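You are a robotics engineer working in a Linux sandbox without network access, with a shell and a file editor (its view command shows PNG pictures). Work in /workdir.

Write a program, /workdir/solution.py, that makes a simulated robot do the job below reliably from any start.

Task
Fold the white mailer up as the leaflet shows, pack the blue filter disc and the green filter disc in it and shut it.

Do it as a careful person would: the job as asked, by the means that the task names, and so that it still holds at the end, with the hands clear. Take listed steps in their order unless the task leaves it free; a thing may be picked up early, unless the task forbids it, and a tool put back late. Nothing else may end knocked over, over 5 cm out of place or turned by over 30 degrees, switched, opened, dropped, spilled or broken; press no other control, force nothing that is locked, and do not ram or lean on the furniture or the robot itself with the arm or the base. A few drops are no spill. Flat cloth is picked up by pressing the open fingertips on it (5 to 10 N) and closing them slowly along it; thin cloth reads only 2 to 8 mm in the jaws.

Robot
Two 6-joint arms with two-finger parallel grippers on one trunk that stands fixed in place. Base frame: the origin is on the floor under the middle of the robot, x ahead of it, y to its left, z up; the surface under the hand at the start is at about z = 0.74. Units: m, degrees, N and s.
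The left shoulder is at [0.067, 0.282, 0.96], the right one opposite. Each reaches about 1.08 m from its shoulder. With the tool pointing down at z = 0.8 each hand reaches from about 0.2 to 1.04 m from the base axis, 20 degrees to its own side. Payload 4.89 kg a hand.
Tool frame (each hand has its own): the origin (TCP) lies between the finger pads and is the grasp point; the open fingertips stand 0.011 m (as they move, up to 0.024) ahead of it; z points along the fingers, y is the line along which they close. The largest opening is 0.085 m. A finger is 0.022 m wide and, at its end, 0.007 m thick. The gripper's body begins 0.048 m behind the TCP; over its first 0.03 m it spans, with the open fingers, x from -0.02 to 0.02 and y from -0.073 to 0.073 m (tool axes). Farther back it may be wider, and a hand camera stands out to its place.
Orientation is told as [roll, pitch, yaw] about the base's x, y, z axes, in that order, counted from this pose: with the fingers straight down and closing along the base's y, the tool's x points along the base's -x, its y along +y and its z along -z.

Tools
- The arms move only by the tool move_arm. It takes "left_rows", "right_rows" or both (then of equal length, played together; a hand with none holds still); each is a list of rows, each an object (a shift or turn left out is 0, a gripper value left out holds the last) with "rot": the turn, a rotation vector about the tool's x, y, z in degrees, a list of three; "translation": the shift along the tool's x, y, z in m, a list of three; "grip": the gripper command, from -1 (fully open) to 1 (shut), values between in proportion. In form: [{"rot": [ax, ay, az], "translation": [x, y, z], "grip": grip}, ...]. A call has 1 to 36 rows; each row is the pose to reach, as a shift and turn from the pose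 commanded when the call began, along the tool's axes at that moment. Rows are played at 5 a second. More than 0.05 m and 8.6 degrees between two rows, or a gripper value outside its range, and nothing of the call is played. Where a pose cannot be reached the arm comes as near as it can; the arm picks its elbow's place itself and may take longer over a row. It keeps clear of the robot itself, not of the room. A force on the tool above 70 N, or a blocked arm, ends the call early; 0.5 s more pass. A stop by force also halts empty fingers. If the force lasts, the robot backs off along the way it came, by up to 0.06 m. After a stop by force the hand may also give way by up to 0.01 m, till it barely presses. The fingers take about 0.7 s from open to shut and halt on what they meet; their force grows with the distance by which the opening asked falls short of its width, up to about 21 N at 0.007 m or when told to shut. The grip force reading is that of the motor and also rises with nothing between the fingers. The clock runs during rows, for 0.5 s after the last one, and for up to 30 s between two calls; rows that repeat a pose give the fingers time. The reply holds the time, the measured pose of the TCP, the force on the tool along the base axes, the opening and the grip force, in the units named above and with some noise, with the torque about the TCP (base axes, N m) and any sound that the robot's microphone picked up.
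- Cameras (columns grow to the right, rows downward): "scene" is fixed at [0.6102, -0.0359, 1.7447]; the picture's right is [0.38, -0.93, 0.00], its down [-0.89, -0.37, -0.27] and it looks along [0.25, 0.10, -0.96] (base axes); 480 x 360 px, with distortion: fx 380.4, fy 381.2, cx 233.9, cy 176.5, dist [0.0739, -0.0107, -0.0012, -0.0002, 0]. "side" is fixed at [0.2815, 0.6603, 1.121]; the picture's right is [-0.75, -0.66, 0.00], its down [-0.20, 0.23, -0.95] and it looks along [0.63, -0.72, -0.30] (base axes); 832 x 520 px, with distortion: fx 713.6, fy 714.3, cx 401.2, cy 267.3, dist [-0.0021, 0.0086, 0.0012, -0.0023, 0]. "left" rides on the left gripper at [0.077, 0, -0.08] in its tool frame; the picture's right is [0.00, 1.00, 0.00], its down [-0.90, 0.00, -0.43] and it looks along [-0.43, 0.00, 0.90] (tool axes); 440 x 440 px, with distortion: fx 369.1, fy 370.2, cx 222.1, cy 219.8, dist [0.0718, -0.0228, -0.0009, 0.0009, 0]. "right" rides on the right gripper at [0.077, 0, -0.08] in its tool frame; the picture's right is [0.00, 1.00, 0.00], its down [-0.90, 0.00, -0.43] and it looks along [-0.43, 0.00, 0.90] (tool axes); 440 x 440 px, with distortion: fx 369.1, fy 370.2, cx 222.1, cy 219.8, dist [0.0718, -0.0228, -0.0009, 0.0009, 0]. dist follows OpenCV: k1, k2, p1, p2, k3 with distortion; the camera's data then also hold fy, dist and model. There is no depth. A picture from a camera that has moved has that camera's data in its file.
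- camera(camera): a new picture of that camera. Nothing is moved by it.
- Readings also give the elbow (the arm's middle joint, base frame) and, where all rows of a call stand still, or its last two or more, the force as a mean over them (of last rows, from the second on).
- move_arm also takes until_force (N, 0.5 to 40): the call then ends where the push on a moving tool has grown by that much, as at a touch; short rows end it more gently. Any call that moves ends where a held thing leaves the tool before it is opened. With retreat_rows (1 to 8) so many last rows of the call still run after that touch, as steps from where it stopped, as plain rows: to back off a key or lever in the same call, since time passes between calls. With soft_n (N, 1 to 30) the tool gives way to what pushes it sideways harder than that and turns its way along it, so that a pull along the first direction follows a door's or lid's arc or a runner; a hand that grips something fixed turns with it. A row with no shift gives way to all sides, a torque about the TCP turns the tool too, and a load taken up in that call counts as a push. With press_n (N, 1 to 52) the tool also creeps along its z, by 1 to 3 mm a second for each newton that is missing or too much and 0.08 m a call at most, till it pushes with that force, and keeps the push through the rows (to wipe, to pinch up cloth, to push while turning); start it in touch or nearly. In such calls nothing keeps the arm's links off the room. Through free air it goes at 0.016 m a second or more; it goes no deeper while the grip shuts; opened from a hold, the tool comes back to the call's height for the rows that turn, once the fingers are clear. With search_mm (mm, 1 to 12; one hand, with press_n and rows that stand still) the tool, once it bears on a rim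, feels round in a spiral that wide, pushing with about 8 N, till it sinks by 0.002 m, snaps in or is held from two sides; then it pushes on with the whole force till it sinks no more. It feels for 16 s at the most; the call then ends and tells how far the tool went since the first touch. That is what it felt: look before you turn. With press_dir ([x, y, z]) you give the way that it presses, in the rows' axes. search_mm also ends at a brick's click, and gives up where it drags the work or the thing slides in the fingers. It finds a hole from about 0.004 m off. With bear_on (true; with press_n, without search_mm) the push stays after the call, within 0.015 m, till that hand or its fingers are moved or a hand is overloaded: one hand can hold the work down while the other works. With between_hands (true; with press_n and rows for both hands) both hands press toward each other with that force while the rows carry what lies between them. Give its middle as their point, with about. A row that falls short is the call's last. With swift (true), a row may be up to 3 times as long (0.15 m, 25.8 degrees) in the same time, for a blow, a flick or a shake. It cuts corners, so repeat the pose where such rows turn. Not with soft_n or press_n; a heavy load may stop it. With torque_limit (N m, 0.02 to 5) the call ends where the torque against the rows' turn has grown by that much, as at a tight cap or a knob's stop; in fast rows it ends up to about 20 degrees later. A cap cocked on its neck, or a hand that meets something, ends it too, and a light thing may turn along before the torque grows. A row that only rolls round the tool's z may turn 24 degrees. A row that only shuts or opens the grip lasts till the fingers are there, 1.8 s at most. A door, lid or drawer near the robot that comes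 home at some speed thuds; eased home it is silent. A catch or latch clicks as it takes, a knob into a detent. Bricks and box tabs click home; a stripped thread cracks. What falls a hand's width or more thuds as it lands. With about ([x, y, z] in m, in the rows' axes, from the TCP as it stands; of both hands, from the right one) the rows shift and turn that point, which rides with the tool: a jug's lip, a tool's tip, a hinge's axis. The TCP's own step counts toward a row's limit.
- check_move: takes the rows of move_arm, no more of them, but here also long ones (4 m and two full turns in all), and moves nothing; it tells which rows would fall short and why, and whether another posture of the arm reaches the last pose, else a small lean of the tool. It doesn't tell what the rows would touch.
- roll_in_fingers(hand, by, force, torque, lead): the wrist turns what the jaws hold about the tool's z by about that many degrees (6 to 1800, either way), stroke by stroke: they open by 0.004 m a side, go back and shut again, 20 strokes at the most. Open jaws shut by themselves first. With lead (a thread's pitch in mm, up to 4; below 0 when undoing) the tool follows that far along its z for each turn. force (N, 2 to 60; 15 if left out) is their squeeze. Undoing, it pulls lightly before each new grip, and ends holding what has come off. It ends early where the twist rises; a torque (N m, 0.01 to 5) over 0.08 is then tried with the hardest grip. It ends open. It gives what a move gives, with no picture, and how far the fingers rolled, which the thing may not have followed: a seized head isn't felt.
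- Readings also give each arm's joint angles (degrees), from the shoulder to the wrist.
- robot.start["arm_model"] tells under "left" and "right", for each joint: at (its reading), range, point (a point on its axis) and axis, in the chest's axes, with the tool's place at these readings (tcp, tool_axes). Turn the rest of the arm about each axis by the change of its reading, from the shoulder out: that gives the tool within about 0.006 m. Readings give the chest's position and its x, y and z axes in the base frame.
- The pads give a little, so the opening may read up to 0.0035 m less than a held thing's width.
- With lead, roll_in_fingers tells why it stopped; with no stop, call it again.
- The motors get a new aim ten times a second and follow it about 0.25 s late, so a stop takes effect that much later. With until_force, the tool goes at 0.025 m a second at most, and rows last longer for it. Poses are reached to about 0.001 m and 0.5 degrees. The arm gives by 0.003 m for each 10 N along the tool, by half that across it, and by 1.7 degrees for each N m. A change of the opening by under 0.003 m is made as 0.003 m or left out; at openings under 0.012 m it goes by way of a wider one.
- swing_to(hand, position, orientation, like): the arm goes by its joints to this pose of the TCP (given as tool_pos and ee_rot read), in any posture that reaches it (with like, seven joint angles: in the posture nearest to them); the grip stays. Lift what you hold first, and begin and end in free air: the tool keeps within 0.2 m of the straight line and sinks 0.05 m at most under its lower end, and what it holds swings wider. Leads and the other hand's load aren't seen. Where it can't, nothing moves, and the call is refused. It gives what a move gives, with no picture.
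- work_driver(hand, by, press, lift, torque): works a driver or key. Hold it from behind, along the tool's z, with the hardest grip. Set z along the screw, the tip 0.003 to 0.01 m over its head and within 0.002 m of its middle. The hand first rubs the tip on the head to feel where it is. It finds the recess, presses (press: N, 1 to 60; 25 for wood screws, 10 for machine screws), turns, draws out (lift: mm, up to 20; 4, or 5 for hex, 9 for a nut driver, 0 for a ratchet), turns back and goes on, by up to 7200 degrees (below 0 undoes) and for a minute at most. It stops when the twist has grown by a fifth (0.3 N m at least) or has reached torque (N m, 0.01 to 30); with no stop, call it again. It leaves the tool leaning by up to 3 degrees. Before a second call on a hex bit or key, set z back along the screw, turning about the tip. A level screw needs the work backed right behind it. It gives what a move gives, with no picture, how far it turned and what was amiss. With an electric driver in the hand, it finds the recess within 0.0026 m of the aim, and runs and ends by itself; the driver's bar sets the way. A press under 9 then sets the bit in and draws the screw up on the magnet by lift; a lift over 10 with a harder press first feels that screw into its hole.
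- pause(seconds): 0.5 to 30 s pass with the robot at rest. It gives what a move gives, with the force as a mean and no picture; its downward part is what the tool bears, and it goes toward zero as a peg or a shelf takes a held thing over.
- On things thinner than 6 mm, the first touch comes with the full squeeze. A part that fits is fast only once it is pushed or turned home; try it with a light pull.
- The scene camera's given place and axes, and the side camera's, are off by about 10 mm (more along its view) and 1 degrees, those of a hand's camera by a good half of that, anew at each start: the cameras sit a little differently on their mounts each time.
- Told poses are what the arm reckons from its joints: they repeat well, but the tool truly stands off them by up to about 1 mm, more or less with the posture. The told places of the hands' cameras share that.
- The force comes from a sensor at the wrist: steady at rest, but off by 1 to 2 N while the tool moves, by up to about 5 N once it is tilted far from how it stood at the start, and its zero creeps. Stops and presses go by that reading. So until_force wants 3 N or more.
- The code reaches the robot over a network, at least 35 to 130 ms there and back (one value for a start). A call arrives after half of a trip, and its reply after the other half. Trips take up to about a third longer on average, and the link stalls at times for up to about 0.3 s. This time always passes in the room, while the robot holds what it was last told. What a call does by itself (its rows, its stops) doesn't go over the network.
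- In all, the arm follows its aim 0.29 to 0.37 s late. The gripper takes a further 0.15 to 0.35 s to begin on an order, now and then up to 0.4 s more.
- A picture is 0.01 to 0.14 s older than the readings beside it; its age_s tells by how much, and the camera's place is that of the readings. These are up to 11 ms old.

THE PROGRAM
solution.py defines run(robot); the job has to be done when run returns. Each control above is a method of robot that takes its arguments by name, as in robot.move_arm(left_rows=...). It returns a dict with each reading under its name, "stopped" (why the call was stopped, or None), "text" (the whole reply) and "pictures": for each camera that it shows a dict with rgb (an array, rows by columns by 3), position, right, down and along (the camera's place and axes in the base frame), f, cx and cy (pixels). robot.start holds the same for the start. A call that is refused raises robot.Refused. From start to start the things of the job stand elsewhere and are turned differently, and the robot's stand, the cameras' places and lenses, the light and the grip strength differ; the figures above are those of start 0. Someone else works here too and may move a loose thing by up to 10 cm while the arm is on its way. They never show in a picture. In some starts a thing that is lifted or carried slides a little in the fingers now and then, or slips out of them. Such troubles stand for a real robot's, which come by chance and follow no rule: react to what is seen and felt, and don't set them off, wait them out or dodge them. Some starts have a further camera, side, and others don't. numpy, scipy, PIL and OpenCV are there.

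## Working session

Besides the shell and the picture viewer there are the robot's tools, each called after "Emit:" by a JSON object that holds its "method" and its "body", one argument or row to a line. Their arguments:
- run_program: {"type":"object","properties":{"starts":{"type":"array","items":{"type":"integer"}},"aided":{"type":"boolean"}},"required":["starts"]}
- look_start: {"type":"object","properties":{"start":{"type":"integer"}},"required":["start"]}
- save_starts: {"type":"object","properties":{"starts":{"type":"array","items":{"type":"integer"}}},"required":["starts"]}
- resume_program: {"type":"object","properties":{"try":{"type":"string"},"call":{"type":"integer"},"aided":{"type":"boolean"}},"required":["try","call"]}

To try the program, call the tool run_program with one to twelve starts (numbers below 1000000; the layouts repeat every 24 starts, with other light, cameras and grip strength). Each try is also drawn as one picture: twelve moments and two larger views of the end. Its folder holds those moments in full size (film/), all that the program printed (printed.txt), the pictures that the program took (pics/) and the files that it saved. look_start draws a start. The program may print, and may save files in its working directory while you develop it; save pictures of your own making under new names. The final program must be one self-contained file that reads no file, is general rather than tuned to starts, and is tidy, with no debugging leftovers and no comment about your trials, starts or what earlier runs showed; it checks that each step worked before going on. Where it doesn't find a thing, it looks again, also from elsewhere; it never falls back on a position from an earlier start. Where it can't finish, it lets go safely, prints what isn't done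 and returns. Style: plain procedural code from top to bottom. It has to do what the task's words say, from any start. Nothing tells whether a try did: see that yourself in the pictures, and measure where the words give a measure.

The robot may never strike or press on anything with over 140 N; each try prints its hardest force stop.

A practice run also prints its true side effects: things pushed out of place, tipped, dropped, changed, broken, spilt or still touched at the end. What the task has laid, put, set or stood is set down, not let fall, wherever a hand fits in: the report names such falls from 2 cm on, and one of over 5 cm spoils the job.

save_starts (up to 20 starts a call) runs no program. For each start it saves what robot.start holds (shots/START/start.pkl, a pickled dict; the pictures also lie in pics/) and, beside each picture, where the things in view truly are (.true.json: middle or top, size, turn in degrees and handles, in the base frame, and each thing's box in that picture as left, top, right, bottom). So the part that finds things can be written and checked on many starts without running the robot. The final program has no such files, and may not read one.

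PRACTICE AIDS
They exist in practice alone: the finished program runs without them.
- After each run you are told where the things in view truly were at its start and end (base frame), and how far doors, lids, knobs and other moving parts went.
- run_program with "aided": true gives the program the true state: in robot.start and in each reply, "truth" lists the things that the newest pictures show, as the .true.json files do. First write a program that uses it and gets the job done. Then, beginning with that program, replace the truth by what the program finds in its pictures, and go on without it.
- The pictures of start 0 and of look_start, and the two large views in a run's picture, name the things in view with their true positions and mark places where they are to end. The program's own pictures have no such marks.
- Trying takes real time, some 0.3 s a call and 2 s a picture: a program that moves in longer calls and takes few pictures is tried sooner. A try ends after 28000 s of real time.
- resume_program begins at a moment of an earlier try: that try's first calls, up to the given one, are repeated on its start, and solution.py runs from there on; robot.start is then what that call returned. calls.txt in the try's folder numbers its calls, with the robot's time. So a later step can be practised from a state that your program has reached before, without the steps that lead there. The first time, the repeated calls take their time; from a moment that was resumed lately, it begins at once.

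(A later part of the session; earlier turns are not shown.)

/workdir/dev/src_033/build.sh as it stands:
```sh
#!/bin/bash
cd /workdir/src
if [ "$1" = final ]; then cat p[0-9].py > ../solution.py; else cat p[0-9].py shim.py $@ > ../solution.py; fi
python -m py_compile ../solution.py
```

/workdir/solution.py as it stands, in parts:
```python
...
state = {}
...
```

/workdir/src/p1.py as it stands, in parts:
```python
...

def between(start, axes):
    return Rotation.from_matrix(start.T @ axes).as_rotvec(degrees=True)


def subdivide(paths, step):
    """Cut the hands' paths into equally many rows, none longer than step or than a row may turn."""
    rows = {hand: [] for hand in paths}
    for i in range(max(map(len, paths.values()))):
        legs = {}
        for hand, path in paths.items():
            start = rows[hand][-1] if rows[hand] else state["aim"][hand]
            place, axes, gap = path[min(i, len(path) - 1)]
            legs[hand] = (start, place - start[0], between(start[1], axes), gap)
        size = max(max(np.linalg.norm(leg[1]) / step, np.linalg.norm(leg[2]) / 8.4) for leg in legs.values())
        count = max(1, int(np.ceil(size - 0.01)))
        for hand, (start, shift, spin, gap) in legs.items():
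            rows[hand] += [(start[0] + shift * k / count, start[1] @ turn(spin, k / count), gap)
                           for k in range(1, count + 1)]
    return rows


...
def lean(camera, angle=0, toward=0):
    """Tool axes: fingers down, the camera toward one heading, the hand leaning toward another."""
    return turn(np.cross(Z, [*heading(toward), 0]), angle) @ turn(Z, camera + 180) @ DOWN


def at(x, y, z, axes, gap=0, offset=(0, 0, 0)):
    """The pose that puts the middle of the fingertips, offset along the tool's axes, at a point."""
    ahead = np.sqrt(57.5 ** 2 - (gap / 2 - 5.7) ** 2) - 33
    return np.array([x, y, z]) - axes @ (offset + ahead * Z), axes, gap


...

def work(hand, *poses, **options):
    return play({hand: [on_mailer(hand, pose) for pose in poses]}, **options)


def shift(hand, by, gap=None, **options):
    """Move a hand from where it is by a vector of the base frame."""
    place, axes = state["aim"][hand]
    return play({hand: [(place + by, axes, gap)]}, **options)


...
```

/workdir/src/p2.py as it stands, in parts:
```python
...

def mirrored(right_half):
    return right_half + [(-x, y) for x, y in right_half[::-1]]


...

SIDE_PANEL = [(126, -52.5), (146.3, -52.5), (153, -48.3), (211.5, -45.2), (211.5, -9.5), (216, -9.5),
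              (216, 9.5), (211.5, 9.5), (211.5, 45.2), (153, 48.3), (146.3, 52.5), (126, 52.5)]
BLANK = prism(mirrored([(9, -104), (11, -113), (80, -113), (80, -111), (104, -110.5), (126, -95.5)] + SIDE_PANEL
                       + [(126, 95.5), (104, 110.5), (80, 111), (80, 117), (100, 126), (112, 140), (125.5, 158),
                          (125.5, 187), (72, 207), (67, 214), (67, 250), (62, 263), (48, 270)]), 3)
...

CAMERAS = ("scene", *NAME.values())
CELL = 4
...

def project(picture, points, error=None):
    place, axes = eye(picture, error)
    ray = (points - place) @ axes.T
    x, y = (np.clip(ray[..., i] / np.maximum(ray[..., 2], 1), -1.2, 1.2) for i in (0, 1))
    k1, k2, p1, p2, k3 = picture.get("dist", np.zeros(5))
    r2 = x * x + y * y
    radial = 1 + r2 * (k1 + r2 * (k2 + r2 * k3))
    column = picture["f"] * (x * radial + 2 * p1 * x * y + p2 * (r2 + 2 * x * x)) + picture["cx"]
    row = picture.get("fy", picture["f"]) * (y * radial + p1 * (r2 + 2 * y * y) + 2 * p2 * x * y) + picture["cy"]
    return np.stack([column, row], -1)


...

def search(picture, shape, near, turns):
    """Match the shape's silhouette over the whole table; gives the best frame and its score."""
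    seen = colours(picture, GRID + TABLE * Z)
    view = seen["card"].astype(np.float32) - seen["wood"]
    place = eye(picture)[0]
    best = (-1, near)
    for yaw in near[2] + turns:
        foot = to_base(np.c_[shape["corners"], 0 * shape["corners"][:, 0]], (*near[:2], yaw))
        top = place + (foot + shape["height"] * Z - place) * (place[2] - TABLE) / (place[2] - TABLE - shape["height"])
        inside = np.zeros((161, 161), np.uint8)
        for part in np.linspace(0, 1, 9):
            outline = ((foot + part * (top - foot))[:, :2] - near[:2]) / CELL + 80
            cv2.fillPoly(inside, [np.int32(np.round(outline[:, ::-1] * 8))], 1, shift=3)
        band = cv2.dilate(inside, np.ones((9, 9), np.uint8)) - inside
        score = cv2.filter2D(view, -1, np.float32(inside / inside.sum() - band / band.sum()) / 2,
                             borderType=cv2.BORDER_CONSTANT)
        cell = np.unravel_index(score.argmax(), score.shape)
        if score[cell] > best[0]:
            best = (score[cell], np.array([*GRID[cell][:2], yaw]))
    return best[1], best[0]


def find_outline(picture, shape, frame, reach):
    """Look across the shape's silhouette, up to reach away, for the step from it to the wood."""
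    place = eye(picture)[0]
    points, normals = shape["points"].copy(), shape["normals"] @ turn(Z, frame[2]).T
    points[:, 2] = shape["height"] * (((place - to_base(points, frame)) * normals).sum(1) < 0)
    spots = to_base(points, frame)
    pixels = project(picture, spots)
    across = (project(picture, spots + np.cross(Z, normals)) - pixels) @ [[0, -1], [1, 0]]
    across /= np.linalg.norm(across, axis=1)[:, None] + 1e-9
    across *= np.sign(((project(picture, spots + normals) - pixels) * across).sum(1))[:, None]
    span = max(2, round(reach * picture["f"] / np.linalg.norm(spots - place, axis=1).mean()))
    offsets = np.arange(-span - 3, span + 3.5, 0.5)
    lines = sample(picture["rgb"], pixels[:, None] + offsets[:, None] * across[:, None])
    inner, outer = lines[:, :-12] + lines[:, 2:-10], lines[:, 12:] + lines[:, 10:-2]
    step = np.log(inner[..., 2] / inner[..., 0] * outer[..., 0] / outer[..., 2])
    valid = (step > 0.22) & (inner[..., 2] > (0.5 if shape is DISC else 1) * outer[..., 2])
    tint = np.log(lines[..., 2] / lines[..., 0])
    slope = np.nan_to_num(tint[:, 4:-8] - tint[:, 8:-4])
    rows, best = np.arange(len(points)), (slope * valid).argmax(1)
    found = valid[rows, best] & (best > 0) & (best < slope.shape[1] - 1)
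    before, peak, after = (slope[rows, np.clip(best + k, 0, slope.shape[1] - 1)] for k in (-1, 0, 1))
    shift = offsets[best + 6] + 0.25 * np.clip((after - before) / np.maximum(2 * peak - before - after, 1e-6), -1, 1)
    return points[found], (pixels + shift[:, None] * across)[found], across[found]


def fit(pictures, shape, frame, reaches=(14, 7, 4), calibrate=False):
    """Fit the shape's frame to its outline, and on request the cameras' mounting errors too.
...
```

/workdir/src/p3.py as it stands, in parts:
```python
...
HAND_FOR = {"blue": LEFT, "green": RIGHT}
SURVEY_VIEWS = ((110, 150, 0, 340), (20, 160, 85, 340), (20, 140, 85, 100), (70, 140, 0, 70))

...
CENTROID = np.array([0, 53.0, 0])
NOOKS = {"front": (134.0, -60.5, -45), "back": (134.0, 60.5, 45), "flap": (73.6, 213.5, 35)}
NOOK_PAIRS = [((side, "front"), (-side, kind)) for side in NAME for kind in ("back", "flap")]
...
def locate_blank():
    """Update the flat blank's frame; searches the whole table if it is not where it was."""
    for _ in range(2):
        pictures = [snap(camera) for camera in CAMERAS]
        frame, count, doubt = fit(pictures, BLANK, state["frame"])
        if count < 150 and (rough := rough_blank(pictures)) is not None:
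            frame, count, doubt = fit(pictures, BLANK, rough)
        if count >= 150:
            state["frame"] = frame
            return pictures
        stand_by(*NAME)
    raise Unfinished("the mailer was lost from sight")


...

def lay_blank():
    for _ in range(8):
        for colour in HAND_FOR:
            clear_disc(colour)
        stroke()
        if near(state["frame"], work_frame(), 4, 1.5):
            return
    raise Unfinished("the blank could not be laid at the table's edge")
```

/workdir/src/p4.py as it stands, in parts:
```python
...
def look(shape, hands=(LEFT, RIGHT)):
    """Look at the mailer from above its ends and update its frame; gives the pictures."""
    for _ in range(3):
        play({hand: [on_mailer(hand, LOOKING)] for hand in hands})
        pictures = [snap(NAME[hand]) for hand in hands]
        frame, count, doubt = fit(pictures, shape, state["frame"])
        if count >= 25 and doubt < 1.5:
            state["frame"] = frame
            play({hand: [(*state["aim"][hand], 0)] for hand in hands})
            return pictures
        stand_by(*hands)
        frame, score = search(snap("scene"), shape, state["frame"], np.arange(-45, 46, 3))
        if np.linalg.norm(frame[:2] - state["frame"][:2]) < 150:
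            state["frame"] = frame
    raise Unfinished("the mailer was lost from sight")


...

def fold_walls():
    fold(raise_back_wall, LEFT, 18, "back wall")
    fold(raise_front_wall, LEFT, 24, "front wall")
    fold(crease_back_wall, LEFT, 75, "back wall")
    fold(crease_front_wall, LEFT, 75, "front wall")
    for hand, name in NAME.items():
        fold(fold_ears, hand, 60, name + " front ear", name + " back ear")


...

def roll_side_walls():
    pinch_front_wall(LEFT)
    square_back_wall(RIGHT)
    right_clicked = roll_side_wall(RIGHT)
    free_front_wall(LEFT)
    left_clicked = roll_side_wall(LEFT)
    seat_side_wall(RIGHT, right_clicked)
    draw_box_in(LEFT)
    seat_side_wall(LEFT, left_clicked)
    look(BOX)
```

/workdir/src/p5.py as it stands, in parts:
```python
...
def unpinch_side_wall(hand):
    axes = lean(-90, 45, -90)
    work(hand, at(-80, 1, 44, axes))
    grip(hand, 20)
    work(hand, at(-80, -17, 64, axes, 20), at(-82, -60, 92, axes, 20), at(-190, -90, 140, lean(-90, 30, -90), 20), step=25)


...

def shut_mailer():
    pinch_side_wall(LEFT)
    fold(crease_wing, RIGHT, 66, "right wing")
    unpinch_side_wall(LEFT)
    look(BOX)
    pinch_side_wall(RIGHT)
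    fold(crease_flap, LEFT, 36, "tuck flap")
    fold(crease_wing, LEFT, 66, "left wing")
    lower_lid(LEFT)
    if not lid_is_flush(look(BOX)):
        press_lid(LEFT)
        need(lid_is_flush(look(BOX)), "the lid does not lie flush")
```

```bash
cd /workdir && python - <<'E'
import re
def sub(f,*pairs):
    s=open(f).read()
    for a,b in pairs:
        assert a in s,(f,a); s=s.replace(a,b)
    open(f,'w').write(s)
sub('src/p1.py',('''        for hand, (start, shift, spin, gap) in legs.items():
            rows[hand] += [(start[0] + shift * k / count''','''        for hand, (start, travel, spin, gap) in legs.items():
            rows[hand] += [(start[0] + travel * k / count'''),
 ('def between(start, axes):\n','def between(start, axes):\n    """The turn from one set of tool axes to another, as a rotation vector in the first."""\n'),
 ('def work(hand, *poses, **options):\n','def work(hand, *poses, **options):\n    """Move one hand through poses given in the mailer\'s frame."""\n'))
s=open('src/p2.py').read()
a=s.index('def search'); b=s.index('def find_outline')
s=s[:a]+re.sub(r'\bnear\b','guess',s[a:b])+s[b:]
open('src/p2.py','w').write(s)
sub('src/p2.py',('    shift = offsets[best + 6] + 0.25','    along = offsets[best + 6] + 0.25'),('(pixels + shift[:, None] * across)','(pixels + along[:, None] * across)'),
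 ('def project(picture, points, error=None):\n','def project(picture, points, error=None):\n    """The pixels at which a picture shows points of the base frame."""\n'),
 ('def mirrored(right_half):\n','def mirrored(right_half):\n'),
 ('SIDE_PANEL = [','# Outlines: the flat blank, its side panels alone, the folded box and a disc.\nSIDE_PANEL = ['),
 ('CAMERAS = ("scene"','CAMERAS = ("scene"'))
sub('src/p3.py',('frame, count, doubt = fit(pictures, BLANK, state["frame"])','frame, count, _ = fit(pictures, BLANK, state["frame"])'),
 ('frame, count, doubt = fit(pictures, BLANK, rough)','frame, count, _ = fit(pictures, BLANK, rough)'),
 ('def lay_blank():\n','def lay_blank():\n    """Bring the blank square to the table\'s edge, with its front wall overhanging."""\n'),
 ('NOOKS = {','# Hollow corners of the blank\'s right half: x, y and the heading in which each opens.\nNOOKS = {'),
 ('SURVEY_VIEWS = (','# Each view: how far short of the blank, how far to its side, the camera\'s swivel and the height.\nSURVEY_VIEWS = ('))
sub('src/p4.py',('frame, score = search(snap','frame, _ = search(snap'),
 ('def fold_walls():\n','def fold_walls():\n    """Stand up the back and front walls and turn their four ears in."""\n'),
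 ('def roll_side_walls():\n','def roll_side_walls():\n    """Roll both side walls over the ears; one hand always holds the box, which overhangs the table."""\n'))
sub('src/p5.py',('''    work(hand, at(-80, -17, 64, axes, 20), at(-82, -60, 92, axes, 20), at(-190, -90, 140, lean(-90, 30, -90), 20), step=25)''',
'''    work(hand, at(-80, -17, 64, axes, 20), at(-82, -60, 92, axes, 20), at(-190, -90, 140, lean(-90, 30, -90), 20),
         step=25)'''),
 ('def shut_mailer():\n','def shut_mailer():\n    """Crease the lid\'s wings and tuck flap, then lower the lid with all three inside the walls."""\n'))
E
src/build.sh final; awk 'length>120{print FILENAME": "FNR": "length}' solution.py; sed -n '/^def search/,/^def find_outline/p' solution.py; cp solution.py dev/final_v1.py
```

```text
def search(picture, shape, guess, turns):
    """Match the shape's silhouette over the whole table; gives the best frame and its score."""
    seen = colours(picture, GRID + TABLE * Z)
    view = seen["card"].astype(np.float32) - seen["wood"]
    place = eye(picture)[0]
    best = (-1, guess)
    for yaw in guess[2] + turns:
        foot = to_base(np.c_[shape["corners"], 0 * shape["corners"][:, 0]], (*guess[:2], yaw))
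        top = place + (foot + shape["height"] * Z - place) * (place[2] - TABLE) / (place[2] - TABLE - shape["height"])
        inside = np.zeros((161, 161), np.uint8)
        for part in np.linspace(0, 1, 9):
            outline = ((foot + part * (top - foot))[:, :2] - guess[:2]) / CELL + 80
            cv2.fillPoly(inside, [np.int32(np.round(outline[:, ::-1] * 8))], 1, shift=3)
        band = cv2.dilate(inside, np.ones((9, 9), np.uint8)) - inside
        score = cv2.filter2D(view, -1, np.float32(inside / inside.sum() - band / band.sum()) / 2,
                             borderType=cv2.BORDER_CONSTANT)
        cell = np.unravel_index(score.argmax(), score.shape)
        if score[cell] > best[0]:
            best = (score[cell], np.array([*GRID[cell][:2], yaw]))
    return best[1], best[0]


def find_outline(picture, shape, frame, reach):
```

Emit:
{"method": "run_program", "body": {
  "starts": [1009,2018,3003,4013,5022,6007,7016,8025,9011,10022,11012,12010],
  "aided": false
}}

```text
start 1009: the program ran to its end; ended at 608 s after 304 calls; force stops 0; side effects: none; picture: runs/041_start1009/film.png
truly, at the start (base frame, m): white mailer middle [0.75, 0.016, 0.741], turned -117.0 degrees; blue filter disc middle [0.914, 0.296, 0.749], turned -136.0 degrees; white mailer inside top [0.753, 0.014, 0.743], turned -117.0 degrees; green filter disc middle [0.743, -0.3, 0.749], turned -40.0 degrees; white mailer left front ear middle [0.724, 0.145, 0.741], turned to -0.0 degrees (shut 90.0, open 0.0); white mailer right inner wall middle [0.666, -0.147, 0.741], turned to -0.0 degrees (shut 90.0, open 0.0); white mailer right wall top middle [0.681, -0.117, 0.741], turned to -0.0 degrees (shut 90.0, open 0.0); white mailer left inner wall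 middle [0.834, 0.18, 0.741], turned to -0.0 degrees (shut 90.0, open 0.0); white mailer left wall top middle [0.818, 0.15, 0.741], turned to -0.0 degrees (shut 90.0, open 0.0); white mailer left outer wall middle [0.802, 0.119, 0.741], turned to -0.0 degrees (shut 90.0, open 0.0); white mailer front wall middle [0.676, 0.054, 0.741], turned to 0.0 degrees (shut 90.0, open 0.0); white mailer right back ear middle [0.776, -0.112, 0.741], turned to 0.0 degrees (shut 90.0, open 0.0); white mailer right outer wall middle [0.697, -0.086, 0.741], turned to -0.0 degrees (shut 90.0, open 0.0); white mailer right lid wing middle [0.853, -0.143, 0.741], turned to 0.0 degrees (shut 90.0, open 0.0); white mailer right front ear middle [0.63, -0.038, 0.741], turned to -0.0 degrees (shut 90.0, open 0.0); white mailer left back ear middle [0.869, 0.07, 0.741], turned to 0.0 degrees (shut 90.0, open 0.0)
truly, at the end (base frame, m): white mailer middle [0.621, 0.12, 0.741], turned -91.0 degrees; blue filter disc middle [0.613, 0.155, 0.752], turned -125.0 degrees; white mailer inside top [0.625, 0.12, 0.743], turned -91.0 degrees; green filter disc middle [0.636, 0.098, 0.752], turned -71.0 degrees; white mailer left wall top middle [0.622, 0.2, 0.804], turned to 93.1 degrees (shut 90.0, open 0.0); white mailer left outer wall middle [0.622, 0.203, 0.773], turned to 89.6 degrees (shut 90.0, open 0.0); white mailer left front ear middle [0.592, 0.2, 0.772], turned to 89.4 degrees (shut 90.0, open 0.0); white mailer left lid wing middle [0.623, 0.192, 0.779], turned to 89.6 degrees (shut 90.0, open 0.0); white mailer left inner wall middle [0.622, 0.196, 0.773], turned to 86.2 degrees (shut 90.0, open 0.0); white mailer left back ear middle [0.65, 0.2, 0.771], turned to 89.5 degrees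 (shut 90.0, open 0.0); white mailer lid middle [0.621, 0.12, 0.802], turned to 91.4 degrees (shut 90.0, open 0.0); white mailer front wall middle [0.569, 0.12, 0.773], turned to 89.2 degrees (shut 90.0, open 0.0); white mailer tuck flap middle [0.572, 0.12, 0.772], turned to 88.2 degrees (shut 90.0, open 0.0); white mailer back wall middle [0.671, 0.119, 0.773], turned to 91.2 degrees (shut 90.0, open 0.0); white mailer right wall top middle [0.62, 0.04, 0.804], turned to 93.2 degrees (shut 90.0, open 0.0); white mailer right outer wall middle [0.619, 0.036, 0.773], turned to 89.6 degrees (shut 90.0, open 0.0)
truly, parts that move: white mailer left front ear turns from 90 (shut) to 0 (open) degrees: -0 at the start, -76.5 to 167.3 on the way, 89.4 at the end; white mailer right inner wall turns from 90 (shut) to 0 (open) degrees: -0 at the start, -0 to 110.4 on the way, 86.1 at the end; white mailer right wall top turns from 90 (shut) to 0 (open) degrees: -0 at the start, -1.1 to 98.9 on the way, 93.2 at the end; white mailer left inner wall turns from 90 (shut) to 0 (open) degrees: -0 at the start, -0 to 109.5 on the way, 86.2 at the end; white mailer left wall top turns from 90 (shut) to 0 (open) degrees: -0 at the start, -0 to 99.4 on the way, 93.1 at the end; white mailer left outer wall turns from 90 (shut) to 0 (open) degrees: -0 at the start, -0 to 90.4 on the way, 89.6 at the end; white mailer front wall turns from 90 (shut) to 0 (open) degrees: 0 at the start, -1 to 163.1 on the way, 89.2 at the end; white mailer right back ear turns from 90 (shut) to 0 (open) degrees: 0 at the start, -74.7 to 161.4 on the way, 89.5 at the end
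The mailer is folded, packed and shut.

start 2018: the program ran to its end; ended at 581 s after 311 calls; force stops 0; side effects: none; picture: runs/041_start2018/film.png
truly, at the start (base frame, m): white mailer middle [0.856, -0.041, 0.741], turned 67.0 degrees; blue filter disc middle [0.899, 0.276, 0.749], turned -36.0 degrees; white mailer inside top [0.852, -0.039, 0.743], turned 67.0 degrees; green filter disc middle [0.812, -0.319, 0.749], turned -101.0 degrees; white mailer left inner wall middle [0.784, -0.21, 0.741], turned to -0.0 degrees (shut 90.0, open 0.0); white mailer left wall top middle [0.798, -0.179, 0.741], turned to -0.0 degrees (shut 90.0, open 0.0); white mailer left outer wall middle [0.811, -0.147, 0.741], turned to -0.0 degrees (shut 90.0, open 0.0); white mailer left back ear middle [0.741, -0.104, 0.741], turned to 0.0 degrees (shut 90.0, open 0.0); white mailer left front ear middle [0.891, -0.167, 0.741], turned to -0.0 degrees (shut 90.0, open 0.0); white mailer left lid wing middle [0.667, -0.065, 0.741], turned to 0.0 degrees (shut 90.0, open 0.0); white mailer back wall middle [0.779, -0.009, 0.741], turned to -0.0 degrees (shut 90.0, open 0.0); white mailer front wall middle [0.932, -0.073, 0.741], turned to 0.0 degrees (shut 90.0, open 0.0); white mailer lid middle [0.704, 0.023, 0.741], turned to -0.0 degrees (shut 90.0, open 0.0)
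truly, at the end (base frame, m): white mailer middle [0.621, 0.121, 0.741], turned -91.0 degrees; blue filter disc middle [0.615, 0.16, 0.752], turned -23.0 degrees; white mailer inside top [0.625, 0.121, 0.743], turned -91.0 degrees; green filter disc middle [0.637, 0.101, 0.752], turned -132.0 degrees; white mailer left wall top middle [0.622, 0.201, 0.804], turned to 93.0 degrees (shut 90.0, open 0.0); white mailer left outer wall middle [0.622, 0.205, 0.773], turned to 89.6 degrees (shut 90.0, open 0.0); white mailer left front ear middle [0.592, 0.202, 0.772], turned to 89.4 degrees (shut 90.0, open 0.0); white mailer left lid wing middle [0.623, 0.194, 0.779], turned to 89.0 degrees (shut 90.0, open 0.0); white mailer left inner wall middle [0.622, 0.198, 0.773], turned to 86.4 degrees (shut 90.0, open 0.0); white mailer left back ear middle [0.65, 0.201, 0.771], turned to 89.5 degrees (shut 90.0, open 0.0); white mailer lid middle [0.621, 0.121, 0.802], turned to 91.5 degrees (shut 90.0, open 0.0); white mailer front wall middle [0.569, 0.122, 0.773], turned to 89.2 degrees (shut 90.0, open 0.0); white mailer tuck flap middle [0.572, 0.122, 0.772], turned to 88.1 degrees (shut 90.0, open 0.0); white mailer back wall middle [0.672, 0.12, 0.773], turned to 91.2 degrees (shut 90.0, open 0.0); white mailer right wall top middle [0.62, 0.041, 0.804], turned to 93.1 degrees (shut 90.0, open 0.0); white mailer right outer wall middle [0.62, 0.038, 0.773], turned to 89.6 degrees (shut 90.0, open 0.0)
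truly, parts that move: white mailer left inner wall turns from 90 (shut) to 0 (open) degrees: -0 at the start, -0 to 110 on the way, 86.4 at the end; white mailer left wall top turns from 90 (shut) to 0 (open) degrees: -0 at the start, -0 to 99.4 on the way, 93 at the end; white mailer left outer wall turns from 90 (shut) to 0 (open) degrees: -0 at the start, -0.3 to 90.3 on the way, 89.6 at the end; white mailer left back ear turns from 90 (shut) to 0 (open) degrees: 0 at the start, -73.3 to 162.8 on the way, 89.5 at the end; white mailer left front ear turns from 90 (shut) to 0 (open) degrees: -0 at the start, -76.7 to 168.1 on the way, 89.4 at the end; white mailer left lid wing turns from 90 (shut) to 0 (open) degrees: 0 at the start, -14.9 to 165 on the way, 89 at the end; white mailer back wall turns from 90 (shut) to 0 (open) degrees: -0 at the start, -1.2 to 162.8 on the way, 91.2 at the end; white mailer front wall turns from 90 (shut) to 0 (open) degrees: 0 at the start, -0.8 to 163.2 on the way, 89.2 at the end
The mailer is folded, packed and shut.

start 3003: the program ran to its end; ended at 572 s after 288 calls; force stops 0; side effects: none; picture: runs/041_start3003/film.png
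truly, at the start (base frame, m): white mailer middle [0.777, 0.08, 0.741], turned -142.0 degrees; blue filter disc middle [0.989, 0.325, 0.749], turned 162.0 degrees; white mailer inside top [0.78, 0.077, 0.743], turned -142.0 degrees; green filter disc middle [0.97, -0.323, 0.749], turned 123.0 degrees; white mailer front wall middle [0.727, 0.145, 0.741], turned to 0.0 degrees (shut 90.0, open 0.0); white mailer left front ear middle [0.808, 0.207, 0.741], turned to -0.0 degrees (shut 90.0, open 0.0); white mailer right front ear middle [0.646, 0.081, 0.741], turned to -0.0 degrees (shut 90.0, open 0.0)
truly, at the end (base frame, m): white mailer middle [0.675, 0.119, 0.741], turned -90.0 degrees; blue filter disc middle [0.664, 0.156, 0.752], turned 175.0 degrees; white mailer inside top [0.679, 0.119, 0.743], turned -90.0 degrees; green filter disc middle [0.691, 0.098, 0.752], turned 94.0 degrees; white mailer left wall top middle [0.674, 0.199, 0.804], turned to 93.2 degrees (shut 90.0, open 0.0); white mailer left outer wall middle [0.674, 0.203, 0.773], turned to 89.6 degrees (shut 90.0, open 0.0); white mailer left front ear middle [0.645, 0.199, 0.772], turned to 89.4 degrees (shut 90.0, open 0.0); white mailer left lid wing middle [0.676, 0.191, 0.779], turned to 90.2 degrees (shut 90.0, open 0.0); white mailer left inner wall middle [0.674, 0.195, 0.773], turned to 86.2 degrees (shut 90.0, open 0.0); white mailer left back ear middle [0.703, 0.199, 0.771], turned to 89.5 degrees (shut 90.0, open 0.0); white mailer lid middle [0.675, 0.119, 0.802], turned to 91.4 degrees (shut 90.0, open 0.0); white mailer front wall middle [0.623, 0.119, 0.773], turned to 89.3 degrees (shut 90.0, open 0.0); white mailer tuck flap middle [0.626, 0.119, 0.772], turned to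 88.2 degrees (shut 90.0, open 0.0); white mailer back wall middle [0.726, 0.119, 0.773], turned to 91.1 degrees (shut 90.0, open 0.0); white mailer right wall top middle [0.675, 0.039, 0.804], turned to 93.3 degrees (shut 90.0, open 0.0); white mailer right outer wall middle [0.675, 0.036, 0.773], turned to 89.6 degrees (shut 90.0, open 0.0)
truly, parts that move: white mailer front wall turns from 90 (shut) to 0 (open) degrees: 0 at the start, -0.7 to 163 on the way, 89.3 at the end; white mailer left front ear turns from 90 (shut) to 0 (open) degrees: -0 at the start, -76.4 to 167.6 on the way, 89.4 at the end; white mailer right front ear turns from 90 (shut) to 0 (open) degrees: -0 at the start, -76.4 to 167.4 on the way, 89.4 at the end; white mailer right inner wall turns from 90 (shut) to 0 (open) degrees: -0 at the start, -0 to 110.5 on the way, 86.1 at the end; white mailer right back ear turns from 90 (shut) to 0 (open) degrees: 0 at the start, -73.3 to 161.7 on the way, 89.5 at the end; white mailer right wall top turns from 90 (shut) to 0 (open) degrees: -0 at the start, -1 to 96.6 on the way, 93.3 at the end; white mailer right outer wall turns from 90 (shut) to 0 (open) degrees: -0 at the start, -1.4 to 90.4 on the way, 89.6 at the end; white mailer right lid wing turns from 90 (shut) to 0 (open) degrees: 0 at the start, 0 to 171.6 on the way, 91.9 at the end
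The mailer is folded, packed and shut.

start 4013: the program ran to its end; ended at 628 s after 331 calls; force stops 0; side effects: none; picture: runs/041_start4013/film.png
truly, at the start (base frame, m): white mailer middle [0.807, -0.105, 0.741], turned 27.0 degrees; blue filter disc middle [0.897, 0.229, 0.749], turned -40.0 degrees; white mailer inside top [0.806, -0.101, 0.743], turned 27.0 degrees; green filter disc middle [0.885, -0.3, 0.749], turned 129.0 degrees; white mailer tuck flap middle [0.696, 0.11, 0.741], turned to -0.0 degrees (shut 90.0, open 0.0); white mailer left front ear middle [0.754, -0.224, 0.741], turned to -0.0 degrees (shut 90.0, open 0.0); white mailer left inner wall middle [0.644, -0.189, 0.741], turned to -0.0 degrees (shut 90.0, open 0.0); white mailer left wall top middle [0.674, -0.174, 0.741], turned to -0.0 degrees (shut 90.0, open 0.0); white mailer left outer wall middle [0.705, -0.158, 0.741], turned to -0.0 degrees (shut 90.0, open 0.0); white mailer lid middle [0.732, 0.041, 0.741], turned to -0.0 degrees (shut 90.0, open 0.0); white mailer left lid wing middle [0.648, -0.002, 0.741], turned to 0.0 degrees (shut 90.0, open 0.0); white mailer front wall middle [0.845, -0.178, 0.741], turned to 0.0 degrees (shut 90.0, open 0.0); white mailer left back ear middle [0.679, -0.079, 0.741], turned to 0.0 degrees (shut 90.0, open 0.0); white mailer right lid wing middle [0.817, 0.085, 0.741], turned to 0.0 degrees (shut 90.0, open 0.0); white mailer back wall middle [0.769, -0.031, 0.741], turned to -0.0 degrees (shut 90.0, open 0.0); white mailer right back ear middle [0.861, 0.015, 0.741], turned to 0.0 degrees (shut 90.0, open 0.0)
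truly, at the end (base frame, m): white mailer middle [0.672, 0.122, 0.741], turned -90.0 degrees; blue filter disc middle [0.665, 0.161, 0.752], turned -21.0 degrees; white mailer inside top [0.676, 0.122, 0.743], turned -90.0 degrees; green filter disc middle [0.688, 0.101, 0.752], turned 97.0 degrees; white mailer left wall top middle [0.672, 0.202, 0.804], turned to 93.0 degrees (shut 90.0, open 0.0); white mailer left outer wall middle [0.672, 0.205, 0.773], turned to 89.6 degrees (shut 90.0, open 0.0); white mailer left front ear middle [0.643, 0.202, 0.772], turned to 89.4 degrees (shut 90.0, open 0.0); white mailer left lid wing middle [0.674, 0.193, 0.78], turned to 90.9 degrees (shut 90.0, open 0.0); white mailer left inner wall middle [0.672, 0.198, 0.773], turned to 86.4 degrees (shut 90.0, open 0.0); white mailer left back ear middle [0.701, 0.202, 0.771], turned to 89.5 degrees (shut 90.0, open 0.0); white mailer lid middle [0.673, 0.122, 0.803], turned to 90.9 degrees (shut 90.0, open 0.0); white mailer tuck flap middle [0.624, 0.122, 0.773], turned to 88.7 degrees (shut 90.0, open 0.0); white mailer front wall middle [0.621, 0.122, 0.773], turned to 89.2 degrees (shut 90.0, open 0.0); white mailer back wall middle [0.723, 0.122, 0.773], turned to 91.1 degrees (shut 90.0, open 0.0); white mailer right wall top middle [0.673, 0.042, 0.804], turned to 92.8 degrees (shut 90.0, open 0.0); white mailer right outer wall middle [0.673, 0.038, 0.773], turned to 89.6 degrees (shut 90.0, open 0.0)
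truly, parts that move: white mailer tuck flap turns from 90 (shut) to 0 (open) degrees: -0 at the start, -0 to 122.1 on the way, 88.7 at the end; white mailer left front ear turns from 90 (shut) to 0 (open) degrees: -0 at the start, -75.3 to 167.1 on the way, 89.4 at the end; white mailer left inner wall turns from 90 (shut) to 0 (open) degrees: -0 at the start, -0 to 109.5 on the way, 86.4 at the end; white mailer left wall top turns from 90 (shut) to 0 (open) degrees: -0 at the start, -0 to 99.5 on the way, 93 at the end; white mailer left outer wall turns from 90 (shut) to 0 (open) degrees: -0 at the start, -0.1 to 90.3 on the way, 89.6 at the end; white mailer lid turns from 90 (shut) to 0 (open) degrees: -0 at the start, -1.9 to 90.9 on the way, 90.9 at the end; white mailer left lid wing turns from 90 (shut) to 0 (open) degrees: 0 at the start, -14.5 to 170.6 on the way, 90.9 at the end; white mailer front wall turns from 90 (shut) to 0 (open) degrees: 0 at the start, -0.7 to 163 on the way, 89.2 at the end
The mailer is folded, packed and shut.

start 5022: the program ran to its end; ended at 591 s after 300 calls; force stops 0; side effects: none; picture: runs/041_start5022/film.png
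truly, at the start (base frame, m): white mailer middle [0.746, -0.049, 0.741], turned -127.0 degrees; blue filter disc middle [0.877, 0.248, 0.749], turned -42.0 degrees; white mailer inside top [0.75, -0.051, 0.743], turned -127.0 degrees; green filter disc middle [0.765, -0.351, 0.749], turned 121.0 degrees; white mailer left front ear middle [0.743, 0.082, 0.741], turned to -0.0 degrees (shut 90.0, open 0.0); white mailer front wall middle [0.681, 0.001, 0.741], turned to 0.0 degrees (shut 90.0, open 0.0); white mailer left wall top middle [0.837, 0.071, 0.741], turned to -0.0 degrees (shut 90.0, open 0.0); white mailer left outer wall middle [0.816, 0.043, 0.741], turned to -0.0 degrees (shut 90.0, open 0.0); white mailer left inner wall middle [0.858, 0.098, 0.741], turned to -0.0 degrees (shut 90.0, open 0.0); white mailer right inner wall middle [0.635, -0.195, 0.741], turned to -0.0 degrees (shut 90.0, open 0.0); white mailer right wall top middle [0.656, -0.168, 0.741], turned to -0.0 degrees (shut 90.0, open 0.0); white mailer right outer wall middle [0.677, -0.14, 0.741], turned to -0.0 degrees (shut 90.0, open 0.0); white mailer right front ear middle [0.619, -0.081, 0.741], turned to -0.0 degrees (shut 90.0, open 0.0); white mailer right back ear middle [0.749, -0.18, 0.741], turned to 0.0 degrees (shut 90.0, open 0.0); white mailer left back ear middle [0.873, -0.016, 0.741], turned to 0.0 degrees (shut 90.0, open 0.0); white mailer back wall middle [0.813, -0.099, 0.741], turned to -0.0 degrees (shut 90.0, open 0.0)
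truly, at the end (base frame, m): white mailer middle [0.619, 0.121, 0.741], turned -89.0 degrees; blue filter disc middle [0.61, 0.155, 0.752], turned -28.0 degrees; white mailer inside top [0.623, 0.121, 0.743], turned -89.0 degrees; green filter disc middle [0.635, 0.099, 0.752], turned 92.0 degrees; white mailer left wall top middle [0.618, 0.202, 0.804], turned to 93.2 degrees (shut 90.0, open 0.0); white mailer left outer wall middle [0.618, 0.205, 0.773], turned to 89.6 degrees (shut 90.0, open 0.0); white mailer left front ear middle [0.589, 0.201, 0.772], turned to 89.4 degrees (shut 90.0, open 0.0); white mailer left lid wing middle [0.62, 0.194, 0.779], turned to 89.6 degrees (shut 90.0, open 0.0); white mailer left inner wall middle [0.618, 0.198, 0.773], turned to 86.1 degrees (shut 90.0, open 0.0); white mailer left back ear middle [0.646, 0.202, 0.771], turned to 89.5 degrees (shut 90.0, open 0.0); white mailer lid middle [0.619, 0.121, 0.802], turned to 91.5 degrees (shut 90.0, open 0.0); white mailer front wall middle [0.567, 0.121, 0.773], turned to 89.3 degrees (shut 90.0, open 0.0); white mailer tuck flap middle [0.57, 0.121, 0.772], turned to 88.1 degrees (shut 90.0, open 0.0); white mailer back wall middle [0.67, 0.122, 0.773], turned to 91.1 degrees (shut 90.0, open 0.0); white mailer right wall top middle [0.62, 0.041, 0.804], turned to 93.3 degrees (shut 90.0, open 0.0); white mailer right outer wall middle [0.62, 0.038, 0.773], turned to 89.6 degrees (shut 90.0, open 0.0)
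truly, parts that move: white mailer left front ear turns from 90 (shut) to 0 (open) degrees: -0 at the start, -52.4 to 165.4 on the way, 89.4 at the end; white mailer front wall turns from 90 (shut) to 0 (open) degrees: 0 at the start, -0.7 to 157.8 on the way, 89.3 at the end; white mailer left wall top turns from 90 (shut) to 0 (open) degrees: -0 at the start, -0 to 99.5 on the way, 93.2 at the end; white mailer left outer wall turns from 90 (shut) to 0 (open) degrees: -0 at the start, -0 to 90.3 on the way, 89.6 at the end; white mailer left inner wall turns from 90 (shut) to 0 (open) degrees: -0 at the start, -0 to 99.1 on the way, 86.1 at the end; white mailer right inner wall turns from 90 (shut) to 0 (open) degrees: -0 at the start, -0 to 110.3 on the way, 86 at the end; white mailer right wall top turns from 90 (shut) to 0 (open) degrees: -0 at the start, -1.1 to 98.4 on the way, 93.3 at the end; white mailer right outer wall turns from 90 (shut) to 0 (open) degrees: -0 at the start, -0.9 to 90.4 on the way, 89.6 at the end
The mailer is folded, packed and shut.

start 6007: the program ran to its end; ended at 597 s after 310 calls; force stops 0; side effects: none; picture: runs/041_start6007/film.png
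truly, at the start (base frame, m): white mailer middle [0.73, -0.092, 0.741], turned -64.0 degrees; blue filter disc middle [0.838, 0.248, 0.749], turned -17.0 degrees; white mailer inside top [0.734, -0.091, 0.743], turned -64.0 degrees; green filter disc middle [1.008, -0.294, 0.749], turned 15.0 degrees; white mailer right front ear middle [0.703, -0.221, 0.741], turned to -0.0 degrees (shut 90.0, open 0.0); white mailer left inner wall middle [0.649, 0.072, 0.741], turned to -0.0 degrees (shut 90.0, open 0.0); white mailer front wall middle [0.656, -0.129, 0.741], turned to 0.0 degrees (shut 90.0, open 0.0); white mailer left wall top middle [0.664, 0.042, 0.741], turned to -0.0 degrees (shut 90.0, open 0.0); white mailer left outer wall middle [0.679, 0.011, 0.741], turned to -0.0 degrees (shut 90.0, open 0.0); white mailer right outer wall middle [0.781, -0.195, 0.741], turned to -0.0 degrees (shut 90.0, open 0.0); white mailer left front ear middle [0.612, -0.037, 0.741], turned to -0.0 degrees (shut 90.0, open 0.0); white mailer right wall top middle [0.797, -0.227, 0.741], turned to -0.0 degrees (shut 90.0, open 0.0); white mailer left back ear middle [0.758, 0.036, 0.741], turned to 0.0 degrees (shut 90.0, open 0.0); white mailer right inner wall middle [0.812, -0.257, 0.741], turned to -0.0 degrees (shut 90.0, open 0.0); white mailer left lid wing middle [0.835, 0.066, 0.741], turned to 0.0 degrees (shut 90.0, open 0.0); white mailer right back ear middle [0.849, -0.148, 0.741], turned to 0.0 degrees (shut 90.0, open 0.0)
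truly, at the end (base frame, m): white mailer middle [0.623, 0.117, 0.741], turned -90.0 degrees; blue filter disc middle [0.615, 0.156, 0.752], turned -3.0 degrees; white mailer inside top [0.627, 0.117, 0.743], turned -90.0 degrees; green filter disc middle [0.638, 0.097, 0.752], turned -17.0 degrees; white mailer left wall top middle [0.623, 0.197, 0.804], turned to 93.0 degrees (shut 90.0, open 0.0); white mailer left outer wall middle [0.623, 0.2, 0.773], turned to 89.6 degrees (shut 90.0, open 0.0); white mailer left front ear middle [0.594, 0.197, 0.772], turned to 89.4 degrees (shut 90.0, open 0.0); white mailer left lid wing middle [0.624, 0.188, 0.779], turned to 90.6 degrees (shut 90.0, open 0.0); white mailer left inner wall middle [0.623, 0.193, 0.773], turned to 86.3 degrees (shut 90.0, open 0.0); white mailer left back ear middle [0.651, 0.197, 0.771], turned to 89.5 degrees (shut 90.0, open 0.0); white mailer lid middle [0.623, 0.117, 0.802], turned to 91.2 degrees (shut 90.0, open 0.0); white mailer front wall middle [0.571, 0.117, 0.773], turned to 89.2 degrees (shut 90.0, open 0.0); white mailer tuck flap middle [0.574, 0.117, 0.772], turned to 88.4 degrees (shut 90.0, open 0.0); white mailer back wall middle [0.674, 0.116, 0.773], turned to 91.2 degrees (shut 90.0, open 0.0); white mailer right wall top middle [0.623, 0.036, 0.804], turned to 93.2 degrees (shut 90.0, open 0.0); white mailer right outer wall middle [0.623, 0.033, 0.773], turned to 89.6 degrees (shut 90.0, open 0.0)
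truly, parts that move: white mailer right front ear turns from 90 (shut) to 0 (open) degrees: -0 at the start, -75.5 to 165.1 on the way, 89.4 at the end; white mailer left inner wall turns from 90 (shut) to 0 (open) degrees: -0 at the start, -0 to 108.7 on the way, 86.3 at the end; white mailer front wall turns from 90 (shut) to 0 (open) degrees: 0 at the start, -0.6 to 162.9 on the way, 89.2 at the end; white mailer left wall top turns from 90 (shut) to 0 (open) degrees: -0 at the start, -0 to 99.5 on the way, 93 at the end; white mailer left outer wall turns from 90 (shut) to 0 (open) degrees: -0 at the start, -0 to 90.3 on the way, 89.6 at the end; white mailer right outer wall turns from 90 (shut) to 0 (open) degrees: -0 at the start, -1 to 90.4 on the way, 89.6 at the end; white mailer left front ear turns from 90 (shut) to 0 (open) degrees: -0 at the start, -75.5 to 165.5 on the way, 89.4 at the end; white mailer right wall top turns from 90 (shut) to 0 (open) degrees: -0 at the start, -1.1 to 94.7 on the way, 93.2 at the end
The mailer is folded, packed and shut.

start 7016: the program ran to its end; ended at 622 s after 316 calls; force stops 0; side effects: none; picture: runs/041_start7016/film.png
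truly, at the start (base frame, m): white mailer middle [0.72, -0.036, 0.741], turned -99.0 degrees; blue filter disc middle [0.788, 0.256, 0.749], turned 154.0 degrees; white mailer inside top [0.724, -0.036, 0.743], turned -99.0 degrees; green filter disc middle [0.91, -0.298, 0.749], turned -157.0 degrees; white mailer right inner wall middle [0.693, -0.217, 0.741], turned to -0.0 degrees (shut 90.0, open 0.0); white mailer right wall top middle [0.698, -0.184, 0.741], turned to -0.0 degrees (shut 90.0, open 0.0); white mailer right front ear middle [0.624, -0.125, 0.741], turned to -0.0 degrees (shut 90.0, open 0.0); white mailer right outer wall middle [0.703, -0.149, 0.741], turned to -0.0 degrees (shut 90.0, open 0.0); white mailer left front ear middle [0.655, 0.078, 0.741], turned to -0.0 degrees (shut 90.0, open 0.0); white mailer right back ear middle [0.786, -0.149, 0.741], turned to 0.0 degrees (shut 90.0, open 0.0); white mailer left inner wall middle [0.747, 0.146, 0.741], turned to -0.0 degrees (shut 90.0, open 0.0); white mailer left wall top middle [0.742, 0.113, 0.741], turned to -0.0 degrees (shut 90.0, open 0.0); white mailer front wall middle [0.638, -0.023, 0.741], turned to -0.0 degrees (shut 90.0, open 0.0); white mailer left outer wall middle [0.737, 0.078, 0.741], turned to -0.0 degrees (shut 90.0, open 0.0); white mailer right lid wing middle [0.868, -0.154, 0.741], turned to 0.0 degrees (shut 90.0, open 0.0); white mailer left back ear middle [0.816, 0.054, 0.741], turned to 0.0 degrees (shut 90.0, open 0.0)
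truly, at the end (base frame, m): white mailer middle [0.668, 0.12, 0.741], turned -91.0 degrees; blue filter disc middle [0.66, 0.156, 0.752], turned 164.0 degrees; white mailer inside top [0.672, 0.12, 0.743], turned -91.0 degrees; green filter disc middle [0.682, 0.102, 0.752], turned 173.0 degrees; white mailer left wall top middle [0.669, 0.2, 0.804], turned to 93.2 degrees (shut 90.0, open 0.0); white mailer left outer wall middle [0.669, 0.204, 0.773], turned to 89.6 degrees (shut 90.0, open 0.0); white mailer left front ear middle [0.64, 0.201, 0.772], turned to 89.4 degrees (shut 90.0, open 0.0); white mailer left lid wing middle [0.67, 0.192, 0.78], turned to 91.3 degrees (shut 90.0, open 0.0); white mailer left inner wall middle [0.669, 0.197, 0.773], turned to 86.2 degrees (shut 90.0, open 0.0); white mailer left back ear middle [0.697, 0.2, 0.771], turned to 89.5 degrees (shut 90.0, open 0.0); white mailer lid middle [0.668, 0.12, 0.803], turned to 90.9 degrees (shut 90.0, open 0.0); white mailer tuck flap middle [0.619, 0.121, 0.773], turned to 88.7 degrees (shut 90.0, open 0.0); white mailer front wall middle [0.616, 0.121, 0.773], turned to 89.2 degrees (shut 90.0, open 0.0); white mailer back wall middle [0.719, 0.119, 0.773], turned to 91.2 degrees (shut 90.0, open 0.0); white mailer right wall top middle [0.667, 0.04, 0.804], turned to 93.0 degrees (shut 90.0, open 0.0); white mailer right outer wall middle [0.667, 0.037, 0.773], turned to 89.6 degrees (shut 90.0, open 0.0)
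truly, parts that move: white mailer right inner wall turns from 90 (shut) to 0 (open) degrees: -0 at the start, -0 to 110.3 on the way, 86.3 at the end; white mailer right wall top turns from 90 (shut) to 0 (open) degrees: -0 at the start, -1 to 98 on the way, 93 at the end; white mailer right front ear turns from 90 (shut) to 0 (open) degrees: -0 at the start, -74.8 to 166.1 on the way, 89.4 at the end; white mailer right outer wall turns from 90 (shut) to 0 (open) degrees: -0 at the start, -2 to 90.4 on the way, 89.6 at the end; white mailer left front ear turns from 90 (shut) to 0 (open) degrees: -0 at the start, -74.8 to 167.2 on the way, 89.4 at the end; white mailer right back ear turns from 90 (shut) to 0 (open) degrees: 0 at the start, -73.2 to 162.1 on the way, 89.5 at the end; white mailer left inner wall turns from 90 (shut) to 0 (open) degrees: -0 at the start, -0 to 109.7 on the way, 86.2 at the end; white mailer left wall top turns from 90 (shut) to 0 (open) degrees: -0 at the start, -0 to 99.4 on the way, 93.2 at the end
The mailer is folded, packed and shut.

start 8025: the program ran to its end; ended at 604 s after 301 calls; force stops 0; side effects: none; picture: runs/041_start8025/film.png
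truly, at the start (base frame, m): white mailer middle [0.783, 0.089, 0.741], turned -143.0 degrees; blue filter disc middle [0.91, 0.343, 0.749], turned -13.0 degrees; white mailer inside top [0.785, 0.086, 0.743], turned -143.0 degrees; green filter disc middle [0.813, -0.362, 0.749], turned -135.0 degrees; white mailer right lid wing middle [0.805, -0.099, 0.741], turned to 0.0 degrees (shut 90.0, open 0.0); white mailer right back ear middle [0.749, -0.037, 0.741], turned to 0.0 degrees (shut 90.0, open 0.0); white mailer right inner wall middle [0.635, -0.02, 0.741], turned to -0.0 degrees (shut 90.0, open 0.0); white mailer right wall top middle [0.663, 0.0, 0.741], turned to -0.0 degrees (shut 90.0, open 0.0)
truly, at the end (base frame, m): white mailer middle [0.619, 0.118, 0.741], turned -91.0 degrees; blue filter disc middle [0.611, 0.159, 0.752], turned 0.0 degrees; white mailer inside top [0.623, 0.118, 0.743], turned -91.0 degrees; green filter disc middle [0.635, 0.097, 0.752], turned -165.0 degrees; white mailer left wall top middle [0.62, 0.199, 0.804], turned to 93.1 degrees (shut 90.0, open 0.0); white mailer left outer wall middle [0.62, 0.202, 0.773], turned to 89.6 degrees (shut 90.0, open 0.0); white mailer left front ear middle [0.59, 0.199, 0.772], turned to 89.4 degrees (shut 90.0, open 0.0); white mailer left lid wing middle [0.621, 0.19, 0.779], turned to 90.4 degrees (shut 90.0, open 0.0); white mailer left inner wall middle [0.62, 0.195, 0.773], turned to 86.2 degrees (shut 90.0, open 0.0); white mailer left back ear middle [0.648, 0.198, 0.771], turned to 89.5 degrees (shut 90.0, open 0.0); white mailer lid middle [0.619, 0.118, 0.802], turned to 91.5 degrees (shut 90.0, open 0.0); white mailer front wall middle [0.567, 0.119, 0.773], turned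 to 89.3 degrees (shut 90.0, open 0.0); white mailer tuck flap middle [0.57, 0.119, 0.772], turned to 88.1 degrees (shut 90.0, open 0.0); white mailer back wall middle [0.669, 0.118, 0.773], turned to 91.1 degrees (shut 90.0, open 0.0); white mailer right wall top middle [0.618, 0.038, 0.804], turned to 93.4 degrees (shut 90.0, open 0.0); white mailer right outer wall middle [0.618, 0.035, 0.773], turned to 89.6 degrees (shut 90.0, open 0.0)
truly, parts that move: white mailer right lid wing turns from 90 (shut) to 0 (open) degrees: 0 at the start, 0 to 166.1 on the way, 89.6 at the end; white mailer right back ear turns from 90 (shut) to 0 (open) degrees: 0 at the start, -76.4 to 160.7 on the way, 89.5 at the end; white mailer right inner wall turns from 90 (shut) to 0 (open) degrees: -0 at the start, -0 to 109.7 on the way, 86 at the end; white mailer right wall top turns from 90 (shut) to 0 (open) degrees: -0 at the start, -1 to 98.8 on the way, 93.4 at the end; white mailer front wall turns from 90 (shut) to 0 (open) degrees: 0 at the start, -0.7 to 158.9 on the way, 89.3 at the end; white mailer right outer wall turns from 90 (shut) to 0 (open) degrees: -0 at the start, -0.9 to 90.4 on the way, 89.6 at the end; white mailer left front ear turns from 90 (shut) to 0 (open) degrees: -0 at the start, -56.2 to 166.7 on the way, 89.4 at the end; white mailer right front ear turns from 90 (shut) to 0 (open) degrees: -0 at the start, -56.2 to 165.9 on the way, 89.4 at the end
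The mailer is folded, packed and shut.

start 9011: the program ran to its end; ended at 577 s after 301 calls; force stops 0; side effects: none; picture: runs/041_start9011/film.png
truly, at the start (base frame, m): white mailer middle [0.77, 0.009, 0.741], turned -81.0 degrees; blue filter disc middle [0.908, 0.245, 0.749], turned 77.0 degrees; white mailer inside top [0.774, 0.01, 0.743], turned -81.0 degrees; green filter disc middle [0.828, -0.292, 0.749], turned 20.0 degrees; white mailer right front ear middle [0.706, -0.105, 0.741], turned to -0.0 degrees (shut 90.0, open 0.0); white mailer left inner wall middle [0.74, 0.191, 0.741], turned to -0.0 degrees (shut 90.0, open 0.0); white mailer right inner wall middle [0.8, -0.172, 0.741], turned to -0.0 degrees (shut 90.0, open 0.0); white mailer left wall top middle [0.746, 0.157, 0.741], turned to -0.0 degrees (shut 90.0, open 0.0); white mailer left front ear middle [0.673, 0.097, 0.741], turned to -0.0 degrees (shut 90.0, open 0.0); white mailer right wall top middle [0.794, -0.138, 0.741], turned to -0.0 degrees (shut 90.0, open 0.0); white mailer left outer wall middle [0.752, 0.123, 0.741], turned to -0.0 degrees (shut 90.0, open 0.0); white mailer right outer wall middle [0.789, -0.104, 0.741], turned to -0.0 degrees (shut 90.0, open 0.0); white mailer front wall middle [0.689, -0.004, 0.741], turned to 0.0 degrees (shut 90.0, open 0.0)
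truly, at the end (base frame, m): white mailer middle [0.67, 0.117, 0.741], turned -90.0 degrees; blue filter disc middle [0.661, 0.158, 0.752], turned 90.0 degrees; white mailer inside top [0.674, 0.117, 0.743], turned -90.0 degrees; green filter disc middle [0.685, 0.096, 0.752], turned -11.0 degrees; white mailer left wall top middle [0.67, 0.198, 0.804], turned to 93.5 degrees (shut 90.0, open 0.0); white mailer left outer wall middle [0.67, 0.201, 0.773], turned to 89.6 degrees (shut 90.0, open 0.0); white mailer left front ear middle [0.641, 0.198, 0.772], turned to 89.4 degrees (shut 90.0, open 0.0); white mailer left lid wing middle [0.671, 0.19, 0.779], turned to 89.1 degrees (shut 90.0, open 0.0); white mailer left inner wall middle [0.67, 0.194, 0.773], turned to 85.8 degrees (shut 90.0, open 0.0); white mailer left back ear middle [0.698, 0.197, 0.771], turned to 89.5 degrees (shut 90.0, open 0.0); white mailer lid middle [0.67, 0.117, 0.802], turned to 91.5 degrees (shut 90.0, open 0.0); white mailer front wall middle [0.618, 0.117, 0.773], turned to 89.3 degrees (shut 90.0, open 0.0); white mailer tuck flap middle [0.621, 0.117, 0.772], turned to 88.1 degrees (shut 90.0, open 0.0); white mailer back wall middle [0.72, 0.117, 0.773], turned to 91.1 degrees (shut 90.0, open 0.0); white mailer right wall top middle [0.669, 0.037, 0.804], turned to 93.2 degrees (shut 90.0, open 0.0); white mailer right outer wall middle [0.669, 0.034, 0.773], turned to 89.6 degrees (shut 90.0, open 0.0)
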